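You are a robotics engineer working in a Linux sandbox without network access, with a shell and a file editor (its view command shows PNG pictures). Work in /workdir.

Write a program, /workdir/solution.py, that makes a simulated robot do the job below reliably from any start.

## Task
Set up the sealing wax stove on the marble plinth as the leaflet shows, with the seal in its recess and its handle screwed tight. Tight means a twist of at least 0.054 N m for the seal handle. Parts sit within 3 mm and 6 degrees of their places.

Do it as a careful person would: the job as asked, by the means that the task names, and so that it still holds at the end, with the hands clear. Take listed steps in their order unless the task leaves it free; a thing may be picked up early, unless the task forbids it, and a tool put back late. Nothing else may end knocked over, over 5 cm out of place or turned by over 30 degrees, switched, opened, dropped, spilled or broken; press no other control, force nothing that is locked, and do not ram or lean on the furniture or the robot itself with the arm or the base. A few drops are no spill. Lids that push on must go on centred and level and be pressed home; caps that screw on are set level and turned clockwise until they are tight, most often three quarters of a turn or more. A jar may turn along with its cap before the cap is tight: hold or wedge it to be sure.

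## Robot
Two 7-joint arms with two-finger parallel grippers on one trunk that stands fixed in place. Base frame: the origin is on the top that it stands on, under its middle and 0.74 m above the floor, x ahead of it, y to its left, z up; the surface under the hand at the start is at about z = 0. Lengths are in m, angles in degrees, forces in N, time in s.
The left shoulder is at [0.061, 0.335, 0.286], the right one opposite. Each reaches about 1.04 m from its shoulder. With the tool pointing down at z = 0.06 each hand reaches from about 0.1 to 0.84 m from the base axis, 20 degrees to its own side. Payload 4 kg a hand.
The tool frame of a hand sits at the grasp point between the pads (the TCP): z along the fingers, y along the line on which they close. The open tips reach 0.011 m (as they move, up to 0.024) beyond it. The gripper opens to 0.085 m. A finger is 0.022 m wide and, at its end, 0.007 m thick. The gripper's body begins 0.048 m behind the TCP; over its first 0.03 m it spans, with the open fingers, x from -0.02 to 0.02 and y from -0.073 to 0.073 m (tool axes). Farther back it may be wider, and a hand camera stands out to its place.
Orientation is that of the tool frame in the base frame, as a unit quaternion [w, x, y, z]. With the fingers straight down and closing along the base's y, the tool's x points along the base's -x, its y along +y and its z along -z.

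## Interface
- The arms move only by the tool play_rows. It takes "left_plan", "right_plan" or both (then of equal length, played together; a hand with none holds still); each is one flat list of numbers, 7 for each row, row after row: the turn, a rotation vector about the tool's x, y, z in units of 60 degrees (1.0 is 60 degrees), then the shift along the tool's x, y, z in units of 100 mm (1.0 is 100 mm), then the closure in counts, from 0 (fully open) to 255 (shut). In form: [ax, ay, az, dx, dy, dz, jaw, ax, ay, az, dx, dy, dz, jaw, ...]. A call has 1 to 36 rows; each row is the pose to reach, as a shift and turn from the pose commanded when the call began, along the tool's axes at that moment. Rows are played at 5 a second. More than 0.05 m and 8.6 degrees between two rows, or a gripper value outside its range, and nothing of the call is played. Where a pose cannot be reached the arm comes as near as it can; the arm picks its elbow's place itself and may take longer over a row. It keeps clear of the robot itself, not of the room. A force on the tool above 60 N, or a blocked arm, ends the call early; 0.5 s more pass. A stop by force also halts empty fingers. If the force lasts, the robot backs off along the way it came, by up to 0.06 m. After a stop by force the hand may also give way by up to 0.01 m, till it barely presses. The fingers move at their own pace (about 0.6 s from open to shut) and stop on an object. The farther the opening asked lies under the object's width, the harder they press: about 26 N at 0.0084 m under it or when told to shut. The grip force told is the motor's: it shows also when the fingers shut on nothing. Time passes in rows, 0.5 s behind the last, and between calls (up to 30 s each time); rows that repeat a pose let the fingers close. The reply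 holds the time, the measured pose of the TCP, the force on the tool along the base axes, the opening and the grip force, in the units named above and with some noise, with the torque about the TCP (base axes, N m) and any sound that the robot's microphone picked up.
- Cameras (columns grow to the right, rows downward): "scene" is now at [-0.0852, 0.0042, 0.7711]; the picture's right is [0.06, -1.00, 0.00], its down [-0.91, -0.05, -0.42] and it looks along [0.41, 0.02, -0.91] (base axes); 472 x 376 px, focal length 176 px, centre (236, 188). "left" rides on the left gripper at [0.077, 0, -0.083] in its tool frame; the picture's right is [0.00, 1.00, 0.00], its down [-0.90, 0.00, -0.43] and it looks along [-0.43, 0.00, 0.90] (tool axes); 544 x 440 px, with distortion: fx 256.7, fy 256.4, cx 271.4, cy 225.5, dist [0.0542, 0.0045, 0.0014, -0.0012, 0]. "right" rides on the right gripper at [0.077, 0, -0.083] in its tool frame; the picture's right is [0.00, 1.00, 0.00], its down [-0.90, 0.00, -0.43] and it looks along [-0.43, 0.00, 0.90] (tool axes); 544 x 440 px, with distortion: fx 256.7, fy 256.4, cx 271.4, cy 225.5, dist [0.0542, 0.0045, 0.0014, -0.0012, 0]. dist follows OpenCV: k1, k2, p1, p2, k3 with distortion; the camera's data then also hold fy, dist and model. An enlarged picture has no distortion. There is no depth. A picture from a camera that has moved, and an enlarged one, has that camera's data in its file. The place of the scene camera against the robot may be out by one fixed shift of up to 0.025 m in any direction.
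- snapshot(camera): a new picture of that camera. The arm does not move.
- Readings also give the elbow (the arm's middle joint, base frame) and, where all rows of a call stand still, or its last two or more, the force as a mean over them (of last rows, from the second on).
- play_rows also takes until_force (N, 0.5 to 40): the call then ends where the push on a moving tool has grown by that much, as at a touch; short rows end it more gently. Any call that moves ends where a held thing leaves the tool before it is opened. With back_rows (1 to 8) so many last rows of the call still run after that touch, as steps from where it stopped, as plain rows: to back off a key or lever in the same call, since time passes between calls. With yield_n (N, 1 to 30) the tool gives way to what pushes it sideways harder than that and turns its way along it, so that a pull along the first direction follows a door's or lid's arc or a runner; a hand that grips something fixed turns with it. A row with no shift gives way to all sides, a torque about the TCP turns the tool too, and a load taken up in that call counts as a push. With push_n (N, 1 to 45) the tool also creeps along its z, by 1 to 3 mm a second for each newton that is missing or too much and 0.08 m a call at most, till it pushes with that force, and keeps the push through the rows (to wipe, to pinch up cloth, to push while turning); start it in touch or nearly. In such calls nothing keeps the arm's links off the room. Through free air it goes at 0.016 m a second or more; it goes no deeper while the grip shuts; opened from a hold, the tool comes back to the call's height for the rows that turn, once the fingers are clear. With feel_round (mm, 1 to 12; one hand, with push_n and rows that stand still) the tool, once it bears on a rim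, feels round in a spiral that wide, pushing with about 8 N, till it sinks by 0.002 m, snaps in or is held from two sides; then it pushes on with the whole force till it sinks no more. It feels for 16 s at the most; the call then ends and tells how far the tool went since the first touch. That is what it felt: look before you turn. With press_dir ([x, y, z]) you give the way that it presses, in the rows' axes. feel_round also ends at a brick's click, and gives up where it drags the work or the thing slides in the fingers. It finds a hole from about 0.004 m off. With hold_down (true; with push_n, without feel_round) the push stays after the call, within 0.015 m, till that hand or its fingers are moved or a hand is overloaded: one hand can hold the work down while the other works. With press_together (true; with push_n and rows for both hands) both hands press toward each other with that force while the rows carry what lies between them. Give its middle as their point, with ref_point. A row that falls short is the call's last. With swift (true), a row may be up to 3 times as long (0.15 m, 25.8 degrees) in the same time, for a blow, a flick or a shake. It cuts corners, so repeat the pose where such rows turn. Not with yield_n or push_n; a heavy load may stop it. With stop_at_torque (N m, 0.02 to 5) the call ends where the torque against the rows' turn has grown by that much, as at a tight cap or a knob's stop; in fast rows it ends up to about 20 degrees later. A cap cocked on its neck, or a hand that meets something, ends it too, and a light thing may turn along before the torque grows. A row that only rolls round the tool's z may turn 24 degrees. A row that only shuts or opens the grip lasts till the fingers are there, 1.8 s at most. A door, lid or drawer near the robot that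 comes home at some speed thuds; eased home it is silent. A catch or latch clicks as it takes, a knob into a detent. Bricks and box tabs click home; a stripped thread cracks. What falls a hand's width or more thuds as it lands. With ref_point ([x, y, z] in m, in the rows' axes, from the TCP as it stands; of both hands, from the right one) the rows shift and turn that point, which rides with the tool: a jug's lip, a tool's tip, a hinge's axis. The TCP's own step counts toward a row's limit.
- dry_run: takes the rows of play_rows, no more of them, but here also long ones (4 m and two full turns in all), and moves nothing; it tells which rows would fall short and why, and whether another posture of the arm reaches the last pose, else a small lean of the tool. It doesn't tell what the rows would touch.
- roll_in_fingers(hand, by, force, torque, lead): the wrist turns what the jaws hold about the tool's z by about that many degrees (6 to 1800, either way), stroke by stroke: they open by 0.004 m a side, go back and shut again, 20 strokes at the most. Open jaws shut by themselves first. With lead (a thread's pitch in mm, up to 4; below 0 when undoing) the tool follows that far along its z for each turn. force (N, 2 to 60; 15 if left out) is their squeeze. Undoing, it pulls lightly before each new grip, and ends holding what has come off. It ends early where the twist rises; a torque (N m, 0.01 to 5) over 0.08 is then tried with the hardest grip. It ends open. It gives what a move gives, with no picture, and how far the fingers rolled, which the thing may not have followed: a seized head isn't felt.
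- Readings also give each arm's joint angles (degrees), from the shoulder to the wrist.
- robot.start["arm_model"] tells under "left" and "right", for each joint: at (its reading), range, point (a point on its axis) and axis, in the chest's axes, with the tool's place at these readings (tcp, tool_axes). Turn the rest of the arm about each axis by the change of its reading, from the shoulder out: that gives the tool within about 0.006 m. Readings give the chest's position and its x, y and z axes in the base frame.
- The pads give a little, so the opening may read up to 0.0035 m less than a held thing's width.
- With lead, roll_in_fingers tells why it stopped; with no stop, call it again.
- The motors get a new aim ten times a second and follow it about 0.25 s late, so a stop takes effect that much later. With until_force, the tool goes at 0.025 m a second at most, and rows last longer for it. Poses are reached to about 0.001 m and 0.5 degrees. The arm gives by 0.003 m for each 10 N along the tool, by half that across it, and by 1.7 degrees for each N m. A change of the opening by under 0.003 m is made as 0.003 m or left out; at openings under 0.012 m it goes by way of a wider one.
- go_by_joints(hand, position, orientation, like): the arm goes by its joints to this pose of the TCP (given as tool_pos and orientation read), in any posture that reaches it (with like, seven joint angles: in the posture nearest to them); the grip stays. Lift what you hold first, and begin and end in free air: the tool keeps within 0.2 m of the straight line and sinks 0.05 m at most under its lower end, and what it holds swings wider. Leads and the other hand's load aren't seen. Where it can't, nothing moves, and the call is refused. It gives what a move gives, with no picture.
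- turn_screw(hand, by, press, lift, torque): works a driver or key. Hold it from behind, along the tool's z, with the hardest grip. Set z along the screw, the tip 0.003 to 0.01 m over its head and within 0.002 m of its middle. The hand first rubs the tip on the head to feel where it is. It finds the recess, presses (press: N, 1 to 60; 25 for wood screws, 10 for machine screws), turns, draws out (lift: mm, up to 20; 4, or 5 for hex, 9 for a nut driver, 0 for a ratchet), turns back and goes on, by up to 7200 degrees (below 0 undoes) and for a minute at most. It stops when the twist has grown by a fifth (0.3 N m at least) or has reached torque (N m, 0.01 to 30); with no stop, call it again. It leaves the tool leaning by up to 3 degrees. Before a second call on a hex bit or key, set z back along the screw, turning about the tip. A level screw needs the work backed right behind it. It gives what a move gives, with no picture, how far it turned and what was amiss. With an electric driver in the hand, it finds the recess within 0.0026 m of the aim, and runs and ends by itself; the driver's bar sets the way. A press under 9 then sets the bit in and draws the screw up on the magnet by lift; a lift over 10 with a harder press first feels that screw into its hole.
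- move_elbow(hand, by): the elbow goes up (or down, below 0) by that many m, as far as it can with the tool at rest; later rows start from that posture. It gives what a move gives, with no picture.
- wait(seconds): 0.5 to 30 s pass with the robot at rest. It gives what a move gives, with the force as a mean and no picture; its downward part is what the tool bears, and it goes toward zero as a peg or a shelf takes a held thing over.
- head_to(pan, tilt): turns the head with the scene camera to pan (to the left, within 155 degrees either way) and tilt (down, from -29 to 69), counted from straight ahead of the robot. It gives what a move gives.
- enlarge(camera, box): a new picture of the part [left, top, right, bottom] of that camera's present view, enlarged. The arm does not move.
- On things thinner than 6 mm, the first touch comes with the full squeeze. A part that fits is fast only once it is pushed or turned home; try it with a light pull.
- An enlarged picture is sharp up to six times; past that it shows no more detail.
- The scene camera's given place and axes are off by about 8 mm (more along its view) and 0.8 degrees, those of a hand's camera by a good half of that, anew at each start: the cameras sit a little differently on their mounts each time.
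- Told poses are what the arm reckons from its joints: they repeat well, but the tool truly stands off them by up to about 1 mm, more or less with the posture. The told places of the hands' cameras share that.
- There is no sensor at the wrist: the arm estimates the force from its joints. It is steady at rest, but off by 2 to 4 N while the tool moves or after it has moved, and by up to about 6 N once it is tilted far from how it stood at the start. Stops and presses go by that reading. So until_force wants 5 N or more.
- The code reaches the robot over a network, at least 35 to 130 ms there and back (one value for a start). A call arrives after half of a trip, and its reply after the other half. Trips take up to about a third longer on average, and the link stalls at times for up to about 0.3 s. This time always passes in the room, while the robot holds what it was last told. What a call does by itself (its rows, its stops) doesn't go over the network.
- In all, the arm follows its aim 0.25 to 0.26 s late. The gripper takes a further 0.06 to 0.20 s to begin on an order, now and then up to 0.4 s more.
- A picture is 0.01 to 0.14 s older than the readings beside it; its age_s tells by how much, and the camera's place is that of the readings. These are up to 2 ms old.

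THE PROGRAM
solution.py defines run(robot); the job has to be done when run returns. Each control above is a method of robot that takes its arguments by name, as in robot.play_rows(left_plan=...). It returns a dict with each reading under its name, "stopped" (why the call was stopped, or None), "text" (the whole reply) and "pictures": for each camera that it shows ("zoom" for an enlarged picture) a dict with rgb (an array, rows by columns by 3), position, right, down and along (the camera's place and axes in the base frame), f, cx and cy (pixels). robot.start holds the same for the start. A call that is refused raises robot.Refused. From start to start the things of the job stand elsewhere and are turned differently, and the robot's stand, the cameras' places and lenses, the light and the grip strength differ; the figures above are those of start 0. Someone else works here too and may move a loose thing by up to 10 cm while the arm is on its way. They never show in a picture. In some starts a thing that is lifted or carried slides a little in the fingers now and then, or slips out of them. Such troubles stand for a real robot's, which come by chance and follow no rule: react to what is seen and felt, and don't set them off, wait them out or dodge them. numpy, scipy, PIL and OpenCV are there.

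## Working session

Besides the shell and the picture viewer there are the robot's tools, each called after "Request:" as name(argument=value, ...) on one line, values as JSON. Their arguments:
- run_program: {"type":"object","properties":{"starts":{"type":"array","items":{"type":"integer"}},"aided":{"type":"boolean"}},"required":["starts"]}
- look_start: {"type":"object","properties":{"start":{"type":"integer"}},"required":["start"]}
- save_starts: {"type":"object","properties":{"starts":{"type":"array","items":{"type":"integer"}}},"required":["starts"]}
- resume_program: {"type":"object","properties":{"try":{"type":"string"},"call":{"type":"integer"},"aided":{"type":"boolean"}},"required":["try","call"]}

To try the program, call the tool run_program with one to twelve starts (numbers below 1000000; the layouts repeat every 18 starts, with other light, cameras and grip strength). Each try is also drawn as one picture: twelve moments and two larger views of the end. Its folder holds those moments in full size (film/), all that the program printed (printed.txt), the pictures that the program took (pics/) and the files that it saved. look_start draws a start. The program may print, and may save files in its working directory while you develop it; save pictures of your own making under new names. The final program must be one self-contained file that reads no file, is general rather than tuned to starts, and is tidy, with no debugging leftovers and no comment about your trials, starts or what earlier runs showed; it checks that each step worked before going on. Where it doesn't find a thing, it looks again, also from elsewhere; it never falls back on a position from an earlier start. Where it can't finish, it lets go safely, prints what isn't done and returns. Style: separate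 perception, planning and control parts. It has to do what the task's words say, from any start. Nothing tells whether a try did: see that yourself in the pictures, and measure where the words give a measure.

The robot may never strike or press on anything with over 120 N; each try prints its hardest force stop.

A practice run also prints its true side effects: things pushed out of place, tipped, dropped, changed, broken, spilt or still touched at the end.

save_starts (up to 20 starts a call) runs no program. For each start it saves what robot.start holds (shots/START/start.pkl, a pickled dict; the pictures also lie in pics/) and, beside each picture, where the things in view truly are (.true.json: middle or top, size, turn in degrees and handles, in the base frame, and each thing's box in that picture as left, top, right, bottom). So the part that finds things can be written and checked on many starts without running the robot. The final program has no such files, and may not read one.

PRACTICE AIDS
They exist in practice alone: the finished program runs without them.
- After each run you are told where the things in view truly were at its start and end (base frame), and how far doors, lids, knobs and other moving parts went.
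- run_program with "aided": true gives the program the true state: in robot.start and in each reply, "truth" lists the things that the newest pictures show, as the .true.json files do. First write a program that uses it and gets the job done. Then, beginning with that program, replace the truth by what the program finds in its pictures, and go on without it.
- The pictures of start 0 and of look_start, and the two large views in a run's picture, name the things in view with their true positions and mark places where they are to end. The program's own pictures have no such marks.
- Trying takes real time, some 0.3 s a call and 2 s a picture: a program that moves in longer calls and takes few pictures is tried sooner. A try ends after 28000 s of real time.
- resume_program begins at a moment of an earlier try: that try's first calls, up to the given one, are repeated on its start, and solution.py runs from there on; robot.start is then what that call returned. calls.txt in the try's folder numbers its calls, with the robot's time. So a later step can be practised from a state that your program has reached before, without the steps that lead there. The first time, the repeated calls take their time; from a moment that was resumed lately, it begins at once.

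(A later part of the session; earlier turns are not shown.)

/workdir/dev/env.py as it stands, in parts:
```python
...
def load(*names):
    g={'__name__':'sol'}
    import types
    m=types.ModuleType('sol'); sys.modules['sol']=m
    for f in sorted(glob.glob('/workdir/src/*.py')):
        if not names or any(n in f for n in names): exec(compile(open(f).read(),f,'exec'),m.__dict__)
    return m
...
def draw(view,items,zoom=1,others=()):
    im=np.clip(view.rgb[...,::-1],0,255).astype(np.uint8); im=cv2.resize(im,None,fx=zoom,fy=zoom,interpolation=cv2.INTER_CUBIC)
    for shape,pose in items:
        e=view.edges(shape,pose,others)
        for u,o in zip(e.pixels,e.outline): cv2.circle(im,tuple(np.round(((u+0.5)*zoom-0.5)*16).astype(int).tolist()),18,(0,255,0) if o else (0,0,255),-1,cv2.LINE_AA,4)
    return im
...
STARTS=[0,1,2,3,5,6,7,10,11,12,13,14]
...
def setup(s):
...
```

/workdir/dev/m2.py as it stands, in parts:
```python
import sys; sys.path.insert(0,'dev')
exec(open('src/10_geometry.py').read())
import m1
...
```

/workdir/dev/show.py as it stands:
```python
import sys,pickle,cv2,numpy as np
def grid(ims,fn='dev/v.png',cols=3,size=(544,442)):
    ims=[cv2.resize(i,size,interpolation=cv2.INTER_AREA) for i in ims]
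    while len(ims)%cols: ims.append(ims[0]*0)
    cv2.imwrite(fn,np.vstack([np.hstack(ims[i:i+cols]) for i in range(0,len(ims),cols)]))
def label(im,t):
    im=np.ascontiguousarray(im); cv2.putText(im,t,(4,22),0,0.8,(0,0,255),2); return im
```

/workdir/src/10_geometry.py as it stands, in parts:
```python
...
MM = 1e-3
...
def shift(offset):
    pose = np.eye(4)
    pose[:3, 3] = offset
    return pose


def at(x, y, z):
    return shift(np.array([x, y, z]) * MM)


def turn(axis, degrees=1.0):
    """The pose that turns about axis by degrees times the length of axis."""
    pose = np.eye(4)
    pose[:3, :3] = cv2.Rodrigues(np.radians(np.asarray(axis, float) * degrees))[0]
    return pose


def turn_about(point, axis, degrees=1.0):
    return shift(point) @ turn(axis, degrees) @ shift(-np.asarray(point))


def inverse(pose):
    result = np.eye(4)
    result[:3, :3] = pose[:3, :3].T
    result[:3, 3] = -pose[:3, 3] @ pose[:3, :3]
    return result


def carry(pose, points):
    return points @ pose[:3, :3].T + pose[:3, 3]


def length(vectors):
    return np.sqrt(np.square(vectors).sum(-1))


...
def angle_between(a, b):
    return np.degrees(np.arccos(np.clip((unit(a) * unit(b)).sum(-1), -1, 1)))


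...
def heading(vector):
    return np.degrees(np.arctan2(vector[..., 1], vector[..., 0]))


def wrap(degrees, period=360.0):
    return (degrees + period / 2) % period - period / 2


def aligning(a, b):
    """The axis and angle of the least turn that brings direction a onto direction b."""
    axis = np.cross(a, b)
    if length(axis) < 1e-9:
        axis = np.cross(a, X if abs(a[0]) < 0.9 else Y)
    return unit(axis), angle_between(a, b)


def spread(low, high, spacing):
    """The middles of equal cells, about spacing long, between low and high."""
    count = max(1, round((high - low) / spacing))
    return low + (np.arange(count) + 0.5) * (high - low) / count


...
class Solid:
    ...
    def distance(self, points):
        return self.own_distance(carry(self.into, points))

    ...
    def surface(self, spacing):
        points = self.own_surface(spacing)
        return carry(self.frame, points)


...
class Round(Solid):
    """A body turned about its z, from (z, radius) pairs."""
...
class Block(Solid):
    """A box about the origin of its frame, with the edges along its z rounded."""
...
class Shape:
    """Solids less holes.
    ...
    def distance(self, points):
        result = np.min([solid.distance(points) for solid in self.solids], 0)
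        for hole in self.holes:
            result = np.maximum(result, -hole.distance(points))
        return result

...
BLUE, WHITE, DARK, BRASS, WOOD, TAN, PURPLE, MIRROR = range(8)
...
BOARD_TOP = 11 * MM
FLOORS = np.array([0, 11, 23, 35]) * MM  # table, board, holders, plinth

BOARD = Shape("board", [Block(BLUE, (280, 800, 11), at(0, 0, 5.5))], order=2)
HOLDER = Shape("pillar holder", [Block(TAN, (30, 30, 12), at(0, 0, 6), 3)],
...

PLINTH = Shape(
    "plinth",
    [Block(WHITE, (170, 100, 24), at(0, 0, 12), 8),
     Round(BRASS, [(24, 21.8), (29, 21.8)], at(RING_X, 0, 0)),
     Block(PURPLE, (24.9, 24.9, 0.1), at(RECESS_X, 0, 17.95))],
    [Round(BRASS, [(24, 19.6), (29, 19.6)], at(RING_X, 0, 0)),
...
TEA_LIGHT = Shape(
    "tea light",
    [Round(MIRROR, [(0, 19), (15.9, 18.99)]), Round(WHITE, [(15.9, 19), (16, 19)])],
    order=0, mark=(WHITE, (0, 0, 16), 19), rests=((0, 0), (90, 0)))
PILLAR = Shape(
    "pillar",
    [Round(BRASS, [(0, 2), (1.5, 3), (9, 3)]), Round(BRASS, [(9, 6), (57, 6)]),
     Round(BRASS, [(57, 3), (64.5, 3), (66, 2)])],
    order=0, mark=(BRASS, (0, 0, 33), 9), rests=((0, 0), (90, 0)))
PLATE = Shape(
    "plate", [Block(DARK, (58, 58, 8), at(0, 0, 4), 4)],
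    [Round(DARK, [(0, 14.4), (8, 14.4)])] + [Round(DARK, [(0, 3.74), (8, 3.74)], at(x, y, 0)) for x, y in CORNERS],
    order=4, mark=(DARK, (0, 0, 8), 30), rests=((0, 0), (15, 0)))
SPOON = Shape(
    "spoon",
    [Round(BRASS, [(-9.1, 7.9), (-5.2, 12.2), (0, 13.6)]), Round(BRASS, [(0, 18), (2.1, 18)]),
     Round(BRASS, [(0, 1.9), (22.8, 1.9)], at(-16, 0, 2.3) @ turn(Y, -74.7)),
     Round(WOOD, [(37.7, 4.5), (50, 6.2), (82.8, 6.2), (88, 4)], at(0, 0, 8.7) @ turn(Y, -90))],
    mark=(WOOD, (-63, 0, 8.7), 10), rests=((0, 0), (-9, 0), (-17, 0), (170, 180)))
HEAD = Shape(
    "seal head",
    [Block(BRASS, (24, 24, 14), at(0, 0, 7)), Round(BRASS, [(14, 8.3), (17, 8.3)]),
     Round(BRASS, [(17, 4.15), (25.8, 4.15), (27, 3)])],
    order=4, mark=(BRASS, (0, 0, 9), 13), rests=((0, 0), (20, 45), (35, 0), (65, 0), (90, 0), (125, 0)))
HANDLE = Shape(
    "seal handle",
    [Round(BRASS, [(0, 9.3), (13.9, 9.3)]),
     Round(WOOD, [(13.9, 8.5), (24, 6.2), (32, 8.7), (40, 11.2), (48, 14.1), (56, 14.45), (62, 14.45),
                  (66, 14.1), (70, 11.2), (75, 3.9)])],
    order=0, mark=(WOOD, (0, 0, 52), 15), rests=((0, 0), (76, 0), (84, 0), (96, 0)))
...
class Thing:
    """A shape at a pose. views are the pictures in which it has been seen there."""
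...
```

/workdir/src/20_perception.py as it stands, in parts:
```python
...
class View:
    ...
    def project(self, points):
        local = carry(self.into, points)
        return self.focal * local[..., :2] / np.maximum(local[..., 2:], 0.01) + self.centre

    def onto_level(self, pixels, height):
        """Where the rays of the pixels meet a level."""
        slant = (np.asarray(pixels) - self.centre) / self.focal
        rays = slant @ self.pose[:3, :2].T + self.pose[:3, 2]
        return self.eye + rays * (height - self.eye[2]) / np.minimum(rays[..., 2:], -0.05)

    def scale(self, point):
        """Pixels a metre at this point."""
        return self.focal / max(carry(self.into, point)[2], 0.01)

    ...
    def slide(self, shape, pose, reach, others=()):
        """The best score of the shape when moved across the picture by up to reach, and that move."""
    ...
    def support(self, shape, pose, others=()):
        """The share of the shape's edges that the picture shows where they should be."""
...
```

```bash
cd /workdir; python - <<'E'
import re
p='src/10_geometry.py'; s=open(p).read()
old=s[s.index('BOARD = Shape("board"'):s.index('PLINTH = Shape(')]
new='''BOARD = Shape("board", [Block(BLUE, (280, 800, 11), at(0, 0, 5.5))])
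HOLDER = Shape("pillar holder", [Block(TAN, (30, 30, 12), at(0, 0, 6), 3)], [Round(TAN, [(2, 3.4), (12, 3.4)])])
STAND = Shape("plate stand", [Block(TAN, (36, 36, 12), at(0, 0, 6), 3)])
REST = Shape("spoon rest", [Block(TAN, (60, 60, 12), at(0, 0, 6), 3)], [Round(TAN, [(0, 14.4), (12, 14.4)])])
PEG = Shape("peg", [Round(TAN, [(0, 3.5), (13, 3.5)])])
# What is built onto the board, in the board's own frame.
FITTINGS = [(HOLDER, at(x, y, 11)) for x, y in product((-80, -10), (240, 300))]
FITTINGS += [(STAND, at(20, 160, 11)), (REST, at(30, -260, 11)), (PEG, at(-76, -248, 11))]

'''
s=s.replace(old,new)
s=s.replace('mark=(WOOD, (-63, 0, 8.7), 10), rests=((0, 0), (-9, 0), (-17, 0), (170, 180)))','mark=(PURPLE, (0, 0, 5), 11), rests=((0, 0), (-9, 0), (-17, 0)))')
open(p,'w').write(s)
p='dev/env.py'; s=open(p).read()
open(p,'w').write(s)
E
cat > src/25_scene.py <<'E'


class Scene:
    """What is known to be on the table, and how to find a thing among the rest."""

    def __init__(self):
        self.board, self.things = None, []

    def find_board(self, views):
        """Places the board and its fittings; tells whether the views bear them out."""
        points = []
        for view in views:
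            blue = ((view.likeness(BLUE) > 0.5) * view.open).astype(np.uint8)
            rows, columns = np.nonzero(cv2.morphologyEx(blue, cv2.MORPH_OPEN, np.ones((15, 15))))
            points.append(view.onto_level(np.c_[columns, rows], BOARD_TOP))
        middle, size, angle = cv2.minAreaRect(np.vstack(points)[:, :2].astype(np.float32))
        guess = shift([*middle, 0]) @ turn(Z, wrap(angle + 90 * (size[0] > size[1]), 180))
        pose = fit(BOARD, guess, views, (30, 30, 0.5, 0.1, 0.1, 3)).pose

        def score(board):
            return np.mean([max(view.slide(shape, board @ place, 8 * MM)[0] for view in views)
                            for shape, place in FITTINGS])

        self.board = Thing(BOARD, max((pose, pose @ turn(Z, 180)), key=score))
        self.things = [Thing(shape, self.board.pose @ place) for shape, place in FITTINGS]
        return score(self.board.pose)

    def others(self, *left_out):
        return [thing for thing in self.things if thing not in left_out]

    def on_board(self, points, margin=0.0):
        local = carry(inverse(self.board.pose), points)
        return (abs(local[..., :2]) < BOARD.solids[0].half[:2] - margin).all(-1)

    def in_work_area(self, points):
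        x, y, _ = np.moveaxis(points - self.board.pose[:3, 3], -1, 0)
        return (x > -0.32) & (x < 0.20) & (abs(y) < 0.50)

    def floor_under(self, point):
        """The height of the table, board, stand or plinth at this place."""
        for thing in self.things:
            if thing.shape in (PLINTH, STAND) and thing.distance(np.array([*point[:2], 20 * MM])) < 0:
                return BOARD_TOP + 2 * thing.shape.solids[0].half[2]
        return BOARD_TOP if self.on_board(point) else 0.0

    def patches(self, shape, view, others, count):
        """The pixels that look most like the shape's mark, and belong to none of the others."""
        colour, _, radius = shape.mark
        grid = np.stack(np.meshgrid(*map(np.arange, view.size)), -1)
        places = view.onto_level(grid, BOARD_TOP)
        free = view.open * (self.on_board(places, 3 * MM) if colour in (WHITE, DARK) else self.in_work_area(places))
        for other in others:
            for solid in other.shape.solids:
                if solid.colour == colour or (solid.colour, colour) == (TAN, BRASS):
                    corners = view.project(carry(other.pose, solid.surface(0.01)))
                    cv2.fillConvexPoly(free, cv2.convexHull(corners.astype(np.int32)), 0)
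        size = radius * MM * view.scale(places[tuple(view.size[::-1] // 2)])
        likeness = view.likeness(colour) * free
        response = cv2.GaussianBlur(likeness, (0, 0), 0.6 * size) - cv2.GaussianBlur(likeness, (0, 0), 1.3 * size)
        peaks = (response >= cv2.dilate(response, np.ones((int(size) | 1,) * 2))) & (response > 0.06)
        return grid[peaks][np.argsort(-response[peaks])[:count]]

    def guesses(self, shape, view, pixel, step):
        """The poses in which the shape may lie with its mark at this pixel."""
        mark = np.array(shape.mark[1]) * MM
        floor = self.floor_under(view.onto_level(pixel, 2 * BOARD_TOP)) if shape is not PLINTH else BOARD_TOP
        for tilt, spin in shape.rests:
            rest = turn(Y, tilt) @ turn(Z, spin)
            height = floor + carry(rest, mark)[2] - carry(rest, shape.skin)[:, 2].min()
            period = 360 if tilt else 360 / shape.order if shape.order else step
            for yaw in spread(0, period, step):
                yield shift(view.onto_level(pixel, height)) @ turn(Z, yaw) @ rest @ shift(-mark)

    def spot(self, shape, views, others, count=4):
        """Rough poses at which the shape may be, the likeliest first."""
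        found = []
        for view in views:
            for pixel in self.patches(shape, view, others, count):
                guesses = list(self.guesses(shape, view, pixel, 24))
                slides = [view.slide(shape, guess, 0.35 * shape.radius) for guess in guesses]
                best = np.argmax([score for score, _ in slides])
                found.append((slides[best][0], shift(slides[best][1]) @ guesses[best]))
        distinct = []
        for score, pose in sorted(found, key=lambda entry: -entry[0]):
            middle = carry(pose, shape.middle)
            if all(length(middle - carry(other, shape.middle)) > shape.radius for _, other in distinct):
                distinct.append((score, pose))
        return distinct

    def recognise(self, shape, rough, views, others):
        """How the shape lies near a rough pose, whichever way round, by enlarged views of that place."""
        pixel = views[-1].project(carry(rough, np.array(shape.mark[1]) * MM))
        guesses = list(self.guesses(shape, views[-1], pixel, 6 if shape is PLINTH else 12))
        reach = 6 * MM + 0.2 * shape.radius
        scores = [sum(view.slide(shape, guess, reach)[0] for view in views) for guess in guesses]
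        best = [rough] + [guesses[k] for k in np.argsort(scores)[:-7:-1]]
        return max((self.settle(shape, guess, views, reach, others) for guess in best),
                   key=lambda found: np.mean(found.support))

    def settle(self, shape, guess, views, reach, others):
        """Fits a thing at rest: freely at first, then level and on its floor where it nearly is."""
        if shape is PLINTH:
            return fit(shape, guess, views, (20, 20, 1, 0.2, 0.2, 15), reach, others)
        thing = Thing(shape, fit(shape, guess, views, (20, 20, 6, 8, 8, 15), reach, others).pose)
        axis, lean = aligning(thing.pose[:3, 2], Z)
        if lean < 5:
            thing.pose = turn_about(thing.middle, axis, lean) @ thing.pose
        drop = min(FLOORS - thing.bottom, key=abs)
        if abs(drop) < 4 * MM:
            ray = thing.middle - views[-1].eye
            thing.pose = shift(ray * drop / min(ray[2], -0.5 * length(ray))) @ thing.pose
        slack = (20, 20, 0.7 if abs(drop) < 4 * MM else 6, *[0.2 if lean < 5 else 3] * 2, 10)
        return fit(shape, thing.pose, views, slack, 3 * MM, others)
E
cat > dev/t4.py <<'E'
from env import *
ims=[]
NAMES={PLINTH:'marble plinth',TEA_LIGHT:'tea light',PLATE:'stove plate',SPOON:'melting spoon',HEAD:'square seal head',HANDLE:'seal handle'}
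def desc(th,tr):
    return f"d{(th.middle[:2]-tr['centre'][:2])/MM} z{th.bottom/MM:.1f}/{tr['foot_top_z'][0]/MM:.0f} t{angle_between(th.pose[:3,2],Z):.0f}/{tr['tilt']}"
pics={}
for s in [int(a) for a in sys.argv[1:]] or STARTS:
    d,V=setup(s); W=V['wide']; t0=time.time()
    sc=Scene(); q=sc.find_board(W); tr=d['truth']
    print(f"{s} board {(sc.board.pose[:2,3]-tr['blue project board']['centre'][:2])/MM} {heading(sc.board.pose[:3,0]):.1f} {q:.2f}")
    for h in sc.things[:4]: sc.things.append(Thing(PILLAR,h.pose@at(0,0,3)))
    for shape in (PLINTH,PLATE,TEA_LIGHT,SPOON,HANDLE,HEAD):
        n=NAMES[shape]
        t=time.time(); c=sc.spot(shape,W,sc.things); t1=time.time()-t
        line=f"   {shape.name[-6:]:6} {[round(float(x[0]),2) for x in c[:2]]}"
        far=min(V['far '+n],key=lambda v:abs(v.eye[1]-c[0][1][1,3]))
        t=time.time(); f=sc.recognise(shape,c[0][1],[far],sc.things); th=Thing(shape,f.pose)
        line+=f" far q{f.support[0]:.2f} {desc(th,tr[n])}"
        pics.setdefault(n,[]).append(draw(far,[(shape,f.pose)]))
        if 'near '+n in V:
            near=V['near '+n][0]
            f=sc.recognise(shape,f.pose,[far,near],sc.things); th=Thing(shape,f.pose)
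            line+=f" | both q{np.array(f.support)} {desc(th,tr[n])}"
            pics[n].append(draw(near,[(shape,f.pose)]))
        print(line,f"{t1:.1f} {time.time()-t:.1f}s")
        sc.things.append(th)
pickle.dump(pics,open('/tmp/pics%s.pkl'%(sys.argv[1] if len(sys.argv)>1 else ''),'wb'))
E
export OMP_NUM_THREADS=1 OPENBLAS_NUM_THREADS=1; (python dev/t4.py 0 1 2 3 5 6 > /tmp/a.txt 2>&1 & python dev/t4.py 7 10 11 12 13 14 > /tmp/b.txt 2>&1; wait); cat /tmp/a.txt /tmp/b.txt
```

```text
0 board [0.21 1.59] 0.0 0.53
   plinth [0.59, 0.13] far q0.80 d[-1.    0.15] z10.2/11 t0/0 | both q[0.8  0.79] d[-0.22  0.45] z10.1/11 t0/0 0.5 2.3s
   plate  [0.66, 0.25] far q0.71 d[-0.99  0.13] z22.9/23 t0/0 | both q[0.71 0.74] d[-0.67 -0.  ] z22.5/23 t0/0 0.4 2.7s
    light [0.77, 0.39] far q0.85 d[-0.29  0.32] z10.4/11 t5/0 | both q[0.86 0.85] d[-0.42  0.38] z10.6/11 t0/0 0.1 1.6s
   spoon  [0.7, 0.07] far q0.71 d[0.64 2.43] z10.9/11 t0/1 | both q[0.72 0.74] d[0.05 1.17] z10.7/11 t0/1 0.4 2.0s
   handle [0.76, 0.32] far q0.70 d[-0.51  1.49] z-0.3/-10 t84/84 | both q[0.7  0.71] d[-0.23  0.36] z-0.0/-10 t84/84 0.6 1.5s
   l head [0.63] far q0.68 d[5.6  0.97] z-8.0/0 t120/0 | both q[0.68 0.65] d[ 0.16 -6.9 ] z-16.1/0 t120/0 0.2 2.2s
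1 board [0.17 0.4 ] 0.1 0.54
   plinth [0.5, 0.12] far q0.76 d[0.36 0.32] z10.9/11 t0/0 | both q[0.75 0.83] d[-0.39  0.21] z10.4/11 t0/0 0.5 2.2s
   plate  [0.65, 0.25] far q0.68 d[-1.26  1.09] z22.8/23 t0/0 | both q[0.68 0.72] d[-0.53  0.43] z22.7/23 t0/0 0.5 2.8s
    light [0.65] far q0.80 d[-0.94  0.83] z11.0/11 t0/0 | both q[0.8 0.7] d[-0.46  0.21] z10.8/11 t0/0 0.1 0.9s
   spoon  [0.56, 0.13] far q0.70 d[ 0.49 -0.15] z10.7/11 t0/1 | both q[0.72 0.76] d[ 0.35 -0.24] z10.4/11 t0/1 0.5 1.8s
   handle [0.81, 0.28] far q0.68 d[ 0.71 -0.26] z11.0/6 t84/84 | both q[0.67 0.66] d[ 0.4  -0.45] z11.0/6 t84/84 0.5 1.6s
   l head [0.74] far q0.72 d[-1.52  5.56] z-8.4/11 t120/0 | both q[0.61 0.54] d[ 4.17 -5.06] z-0.4/11 t119/0 0.2 2.1s
2 board [-1.02  1.5 ] 0.1 0.58
   plinth [0.4, 0.12] far q0.68 d[-1.    1.07] z10.5/11 t0/0 | both q[0.68 0.77] d[-0.    0.07] z10.9/11 t0/0 0.4 2.3s
   plate  [0.68, 0.32] far q0.56 d[ 3.96 -3.49] z11.3/23 t0/0 | both q[0.6  0.69] d[-0.04  0.14] z23.1/23 t0/0 0.5 2.4s
    light [0.48] far q0.80 d[-0.16  0.07] z11.4/11 t0/0 | both q[0.8 0.8] d[0.1  0.06] z11.3/11 t0/0 0.1 1.6s
   spoon  [0.7, 0.13] far q0.80 d[0.76 1.03] z5.2/-2 t11/9 | both q[0.78 0.77] d[-0.54  0.33] z10.7/-2 t9/9 0.5 2.1s
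   handle [0.61, 0.36] far q0.61 d[0.03 0.71] z10.9/1 t83/84 | both q[0.61 0.61] d[0.35 0.14] z10.7/1 t83/84 0.5 1.5s
   l head [0.57] far q0.60 d[-2.11  8.72] z-17.1/11 t17/0 | both q[0.5 0.4] d[-1.02  0.48] z10.5/11 t0/0 0.2 2.3s
3 board [-1.6  -0.09] -0.0 0.58
   plinth [0.48, 0.17] far q0.80 d[-1.54  0.21] z10.4/11 t0/0 | both q[0.76 0.79] d[-0.61 -1.64] z11.5/11 t0/0 0.4 2.3s
   plate  [0.61, 0.35] far q0.63 d[ 0.34 -1.37] z24.8/23 t0/0 | both q[0.63 0.69] d[ 0.53 -1.37] z23.9/23 t0/0 0.4 2.4s
    light [0.79] far q0.81 d[5.58 6.85] z0.1/11 t75/0 | both q[0.82 0.84] d[ 0.12 -1.53] z11.7/11 t0/0 0.1 1.4s
   spoon  [0.6, 0.11] far q0.73 d[-1.85  0.07] z10.3/-1 t11/9 | both q[0.73 0.79] d[-0.84  0.03] z10.6/-1 t10/9 0.4 2.4s
   handle [0.8, 0.4] far q0.78 d[-0.97 -0.39] z-0.3/-10 t84/84 | both q[0.77 0.75] d[-0.14 -0.36] z0.0/-10 t86/84 0.6 1.5s
   l head [0.55, 0.31] far q0.66 d[-3.82  6.4 ] z-10.1/0 t117/0 | both q[0.64 0.44] d[-2.32  4.08] z-6.6/0 t123/0 0.3 2.2s
5 board [-2.6  -0.87] 0.0 0.57
   plinth [0.62] far q0.74 d[-1.98 -0.7 ] z10.3/11 t0/0 | both q[0.66 0.79] d[-0.38  0.41] z10.2/11 t0/0 0.4 2.4s
   plate  [0.58, 0.33] far q0.66 d[-0.23  1.62] z21.9/23 t0/0 | both q[0.65 0.69] d[-0.62  0.39] z22.9/23 t0/0 0.4 2.3s
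    light [0.77] far q0.84 d[-1.92 -0.79] z10.9/11 t0/0 | both q[0.84 0.84] d[-0.39  0.26] z10.5/11 t0/0 0.1 1.3s
   spoon  [0.43, 0.11] far q0.68 d[ 0.74 -2.51] z5.8/11 t0/1 | both q[0.65 0.69] d[-0.2  -0.75] z10.3/11 t0/1 0.4 2.1s
   handle [0.76, 0.25] far q0.75 d[-2.29 -0.3 ] z0.2/-10 t83/84 | both q[0.75 0.69] d[-0.91 -0.44] z-0.2/-10 t84/84 0.6 1.3s
   l head [0.49] far q0.68 d[-0.36  1.35] z-19.3/0 t130/0 | both q[0.6  0.64] d[-5.92 -6.53] z-12.3/0 t113/0 0.2 2.0s
6 board [-0.86  0.08] -0.1 0.55
   plinth [0.58] far q0.79 d[-0.69  0.42] z10.3/11 t0/0 | both q[0.8  0.79] d[0.78 0.44] z10.3/11 t0/0 0.4 2.1s
   plate  [0.63, 0.19] far q0.65 d[0.45 0.38] z23.2/23 t0/0 | both q[0.65 0.62] d[0.47 0.21] z23.0/23 t0/0 0.3 2.9s
    light [0.79] far q0.82 d[0.77 0.07] z10.5/11 t0/0 | both q[0.83 0.85] d[0.36 0.44] z10.7/11 t0/0 0.1 1.6s
   spoon  [0.47, 0.11] far q0.67 d[-1.23  0.01] z10.4/-1 t10/9 | both q[0.66 0.73] d[-0.21 -0.04] z10.6/-1 t10/9 0.5 1.9s
   handle [0.71, 0.3] far q0.73 d[-1.06  2.43] z-6.0/-10 t89/84 | both q[0.7  0.74] d[-0.28  1.02] z0.2/-10 t85/84 0.6 1.3s
   l head [0.61] far q0.64 d[-0.6   4.64] z-0.2/-1 t128/35 | both q[0.75 0.68] d[8.2  1.49] z-6.9/-1 t146/35 0.3 2.1s
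7 board [ 0.23 -0.67] 0.2 0.61
   plinth [0.54, 0.14] far q0.79 d[0.55 0.41] z11.0/11 t0/0 | both q[0.79 0.89] d[-0.39  0.21] z10.7/11 t0/0 0.5 2.1s
   plate  [0.63, 0.28] far q0.63 d[-1.28 -0.82] z23.5/23 t0/0 | both q[0.63 0.68] d[-0.78 -0.5 ] z23.0/23 t0/0 0.4 2.1s
    light [0.71] far q0.82 d[-1.13 -0.09] z11.4/11 t0/0 | both q[0.83 0.83] d[-0.44 -0.11] z11.3/11 t0/0 0.1 1.2s
   spoon  [0.51, 0.11] far q0.67 d[ 2.9  -1.47] z11.2/15 t0/0 | both q[0.69 0.75] d[0.64 0.11] z15.4/15 t0/0 0.3 1.8s
   handle [0.58, 0.27] far q0.64 d[0.77 0.71] z11.7/1 t83/84 | both q[0.64 0.62] d[0.44 0.29] z11.3/1 t83/84 0.3 1.8s
   l head [0.62] far q0.56 d[-0.35 -1.45] z-0.1/-1 t136/34 | both q[0.58 0.51] d[-0.72 -1.09] z-4.7/-1 t141/34 0.2 2.3s
10 board [-0.82  0.28] -0.1 0.57
   plinth [0.48, 0.12] far q0.78 d[-0.78  0.19] z10.8/11 t0/0 | both q[0.78 0.83] d[ 0.07 -0.28] z10.4/11 t0/0 0.4 2.2s
   plate  [0.62, 0.39] far q0.60 d[ 7.   -7.83] z4.9/23 t0/0 | both q[0.66 0.71] d[-0.66 -0.21] z22.8/23 t0/0 0.4 2.8s
    light [0.78] far q0.81 d[-0.65 -0.35] z10.4/11 t0/0 | both q[0.83 0.85] d[-0.07 -0.16] z10.6/11 t0/0 0.1 1.5s
   spoon  [0.4, 0.11] far q0.66 d[ 2.39 -1.21] z5.7/11 t0/1 | both q[0.64 0.72] d[0.18 0.2 ] z10.3/11 t0/1 0.4 1.7s
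   handle [0.8, 0.25] far q0.73 d[-0.54 -0.23] z-0.2/-7 t96/97 | both q[0.73 0.68] d[-0.48 -0.3 ] z-0.3/-7 t96/97 0.6 1.4s
   l head [0.7] far q0.61 d[ 4.03 -6.77] z-1.0/11 t106/0 | both q[0.56 0.59] d[ 6.31 -5.01] z-9.9/11 t120/0 0.2 2.2s
11 board [ 1.32 -1.44] -0.2 0.55
   plinth [0.76] far q0.82 d[-0.74  0.04] z10.2/11 t0/0 | both q[0.82 0.86] d[-0.57  0.01] z10.3/11 t0/0 0.4 2.3s
   plate  [0.67, 0.22] far q0.73 d[-0.44 -0.01] z23.1/23 t0/0 | both q[0.73 0.75] d[-0.81 -0.23] z22.9/23 t0/0 0.3 2.8s
    light [0.79, 0.44] far q0.81 d[-0.5  -0.26] z10.4/11 t0/0 | both q[0.83 0.85] d[-0.86 -0.16] z10.1/11 t0/0 0.1 1.7s
   spoon  [0.64, 0.07] far q0.69 d[-0.03 -2.1 ] z11.0/-1 t10/9 | both q[0.69 0.72] d[-0.1  -0.34] z10.9/-1 t10/9 0.4 1.8s
   handle [0.57, 0.22] far q0.69 d[-0.02 -0.83] z11.3/6 t85/84 | both q[0.69 0.67] d[-0.25  0.01] z11.2/6 t85/84 0.4 1.3s
   l head [0.54] far q0.70 d[0.01 1.24] z-5.2/-7 t127/126 | both q[0.7  0.53] d[-0.17 -0.07] z-0.6/-7 t127/126 0.2 1.9s
12 board [-2.31  0.5 ] 0.0 0.55
   plinth [0.49, 0.12] far q0.71 d[-1.97  0.41] z10.5/11 t0/0 | both q[0.7  0.83] d[-0.82 -0.4 ] z10.9/11 t0/0 0.3 2.2s
   plate  [0.64, 0.16] far q0.64 d[-1.31  0.  ] z22.5/23 t0/0 | both q[0.64 0.71] d[-0.03 -0.36] z23.3/23 t0/0 0.3 2.2s
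    light [0.81, 0.31] far q0.84 d[-1.2  -0.18] z10.6/11 t0/0 | both q[0.85 0.85] d[-0.04 -0.37] z11.0/11 t0/0 0.1 1.7s
   spoon  [0.66, 0.11] far q0.63 d[-2.17 -0.02] z10.6/-2 t10/9 | both q[0.62 0.74] d[-1.21 -0.63] z10.7/-2 t9/9 0.5 2.2s
   handle [0.48, 0.3] far q0.17 d[-9.16 -9.56] z-3.3/-10 t77/84 0.6 0.5s
   l head [0.48, 0.31] far q0.56 d[-5.24  1.01] z-17.4/0 t130/0 | both q[0.46 0.49] d[ 0.56 -0.4 ] z-3.6/0 t0/0 0.5 2.1s
13 board [-1.47  0.68] -0.0 0.53
   plinth [0.43] far q0.73 d[-1.3   1.14] z10.7/11 t0/0 | both q[0.74 0.81] d[-0.    0.85] z10.2/11 t0/0 0.4 2.1s
   plate  [0.65, 0.41] far q0.70 d[-0.14  0.37] z23.1/23 t0/0 | both q[0.69 0.72] d[-0.29  0.66] z22.9/23 t0/0 0.3 2.3s
    light [0.8] far q0.81 d[-0.09  0.11] z10.5/11 t0/0 | both q[0.82 0.85] d[-0.   0.6] z10.5/11 t0/0 0.1 1.3s
   spoon  [0.69, 0.21] far q0.65 d[-1.18  0.59] z10.6/11 t0/1 | both q[0.67 0.76] d[ 0.55 -0.02] z10.9/11 t0/1 0.4 2.2s
   handle [0.81, 0.3] far q0.82 d[-1.85  0.67] z-0.2/-6 t84/84 | both q[0.81 0.82] d[-0.19  0.25] z0.3/-6 t84/84 0.6 1.4s
   l head [0.63] far q0.57 d[-1.79  5.49] z-9.3/0 t93/90 | both q[0.49 0.49] d[9.98 6.61] z-0.2/0 t92/90 0.3 2.3s
14 board [-1.92  0.81] 0.0 0.52
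   plinth [0.48, 0.14] far q0.74 d[-0.27 -0.2 ] z10.9/11 t0/0 | both q[0.74 0.8 ] d[ 0.55 -0.98] z10.7/11 t0/0 0.5 2.3s
   plate  [0.64, 0.21] far q0.70 d[-0.41 -0.09] z23.0/23 t0/0 | both q[0.7 0.7] d[0.82 0.07] z23.2/23 t0/0 0.4 2.3s
    light [0.64] far q0.82 d[-0.11  0.33] z10.7/11 t5/0 | both q[0.82 0.82] d[ 0.6  -0.12] z11.7/11 t0/0 0.1 1.4s
   spoon  [0.29, 0.07] far q0.66 d[-2.43  1.49] z-0.1/-13 t18/17 | both q[0.65 0.76] d[-0.83  0.87] z-0.6/-13 t17/17 0.3 2.0s
   handle [0.61, 0.23] far q0.71 d[-1.59  0.66] z-0.2/-10 t84/76 | both q[0.67 0.68] d[-0.49  0.66] z-0.4/-10 t77/76 0.5 1.5s
   l head [0.72] far q0.69 d[ 3.75 -4.81] z-0.2/11 t113/0 | both q[0.7 0.7] d[ 4.84 -5.27] z-0.0/11 t113/0 0.2 2.4s
```

```bash
cd /workdir; python - <<'E'
import sys; sys.path.insert(0,'dev')
from show import *
P=[pickle.load(open(f'/tmp/pics{k}.pkl','rb')) for k in (0,7)]
ims=P[0]['square seal head']+P[1]['square seal head']
def crop(im):
    g=(im[...,1]==255)&(im[...,0]==0); r,c=np.nonzero(g); r0,c0=int(r.mean()),int(c.mean()); h=int(max(np.ptp(r),np.ptp(c))*0.8)
    im=cv2.copyMakeBorder(im,h,h,h,h,0); return im[r0:r0+2*h,c0:c0+2*h]
grid([crop(i) for i in ims],cols=6,size=(320,320))
E
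```

```text
(no output)
```

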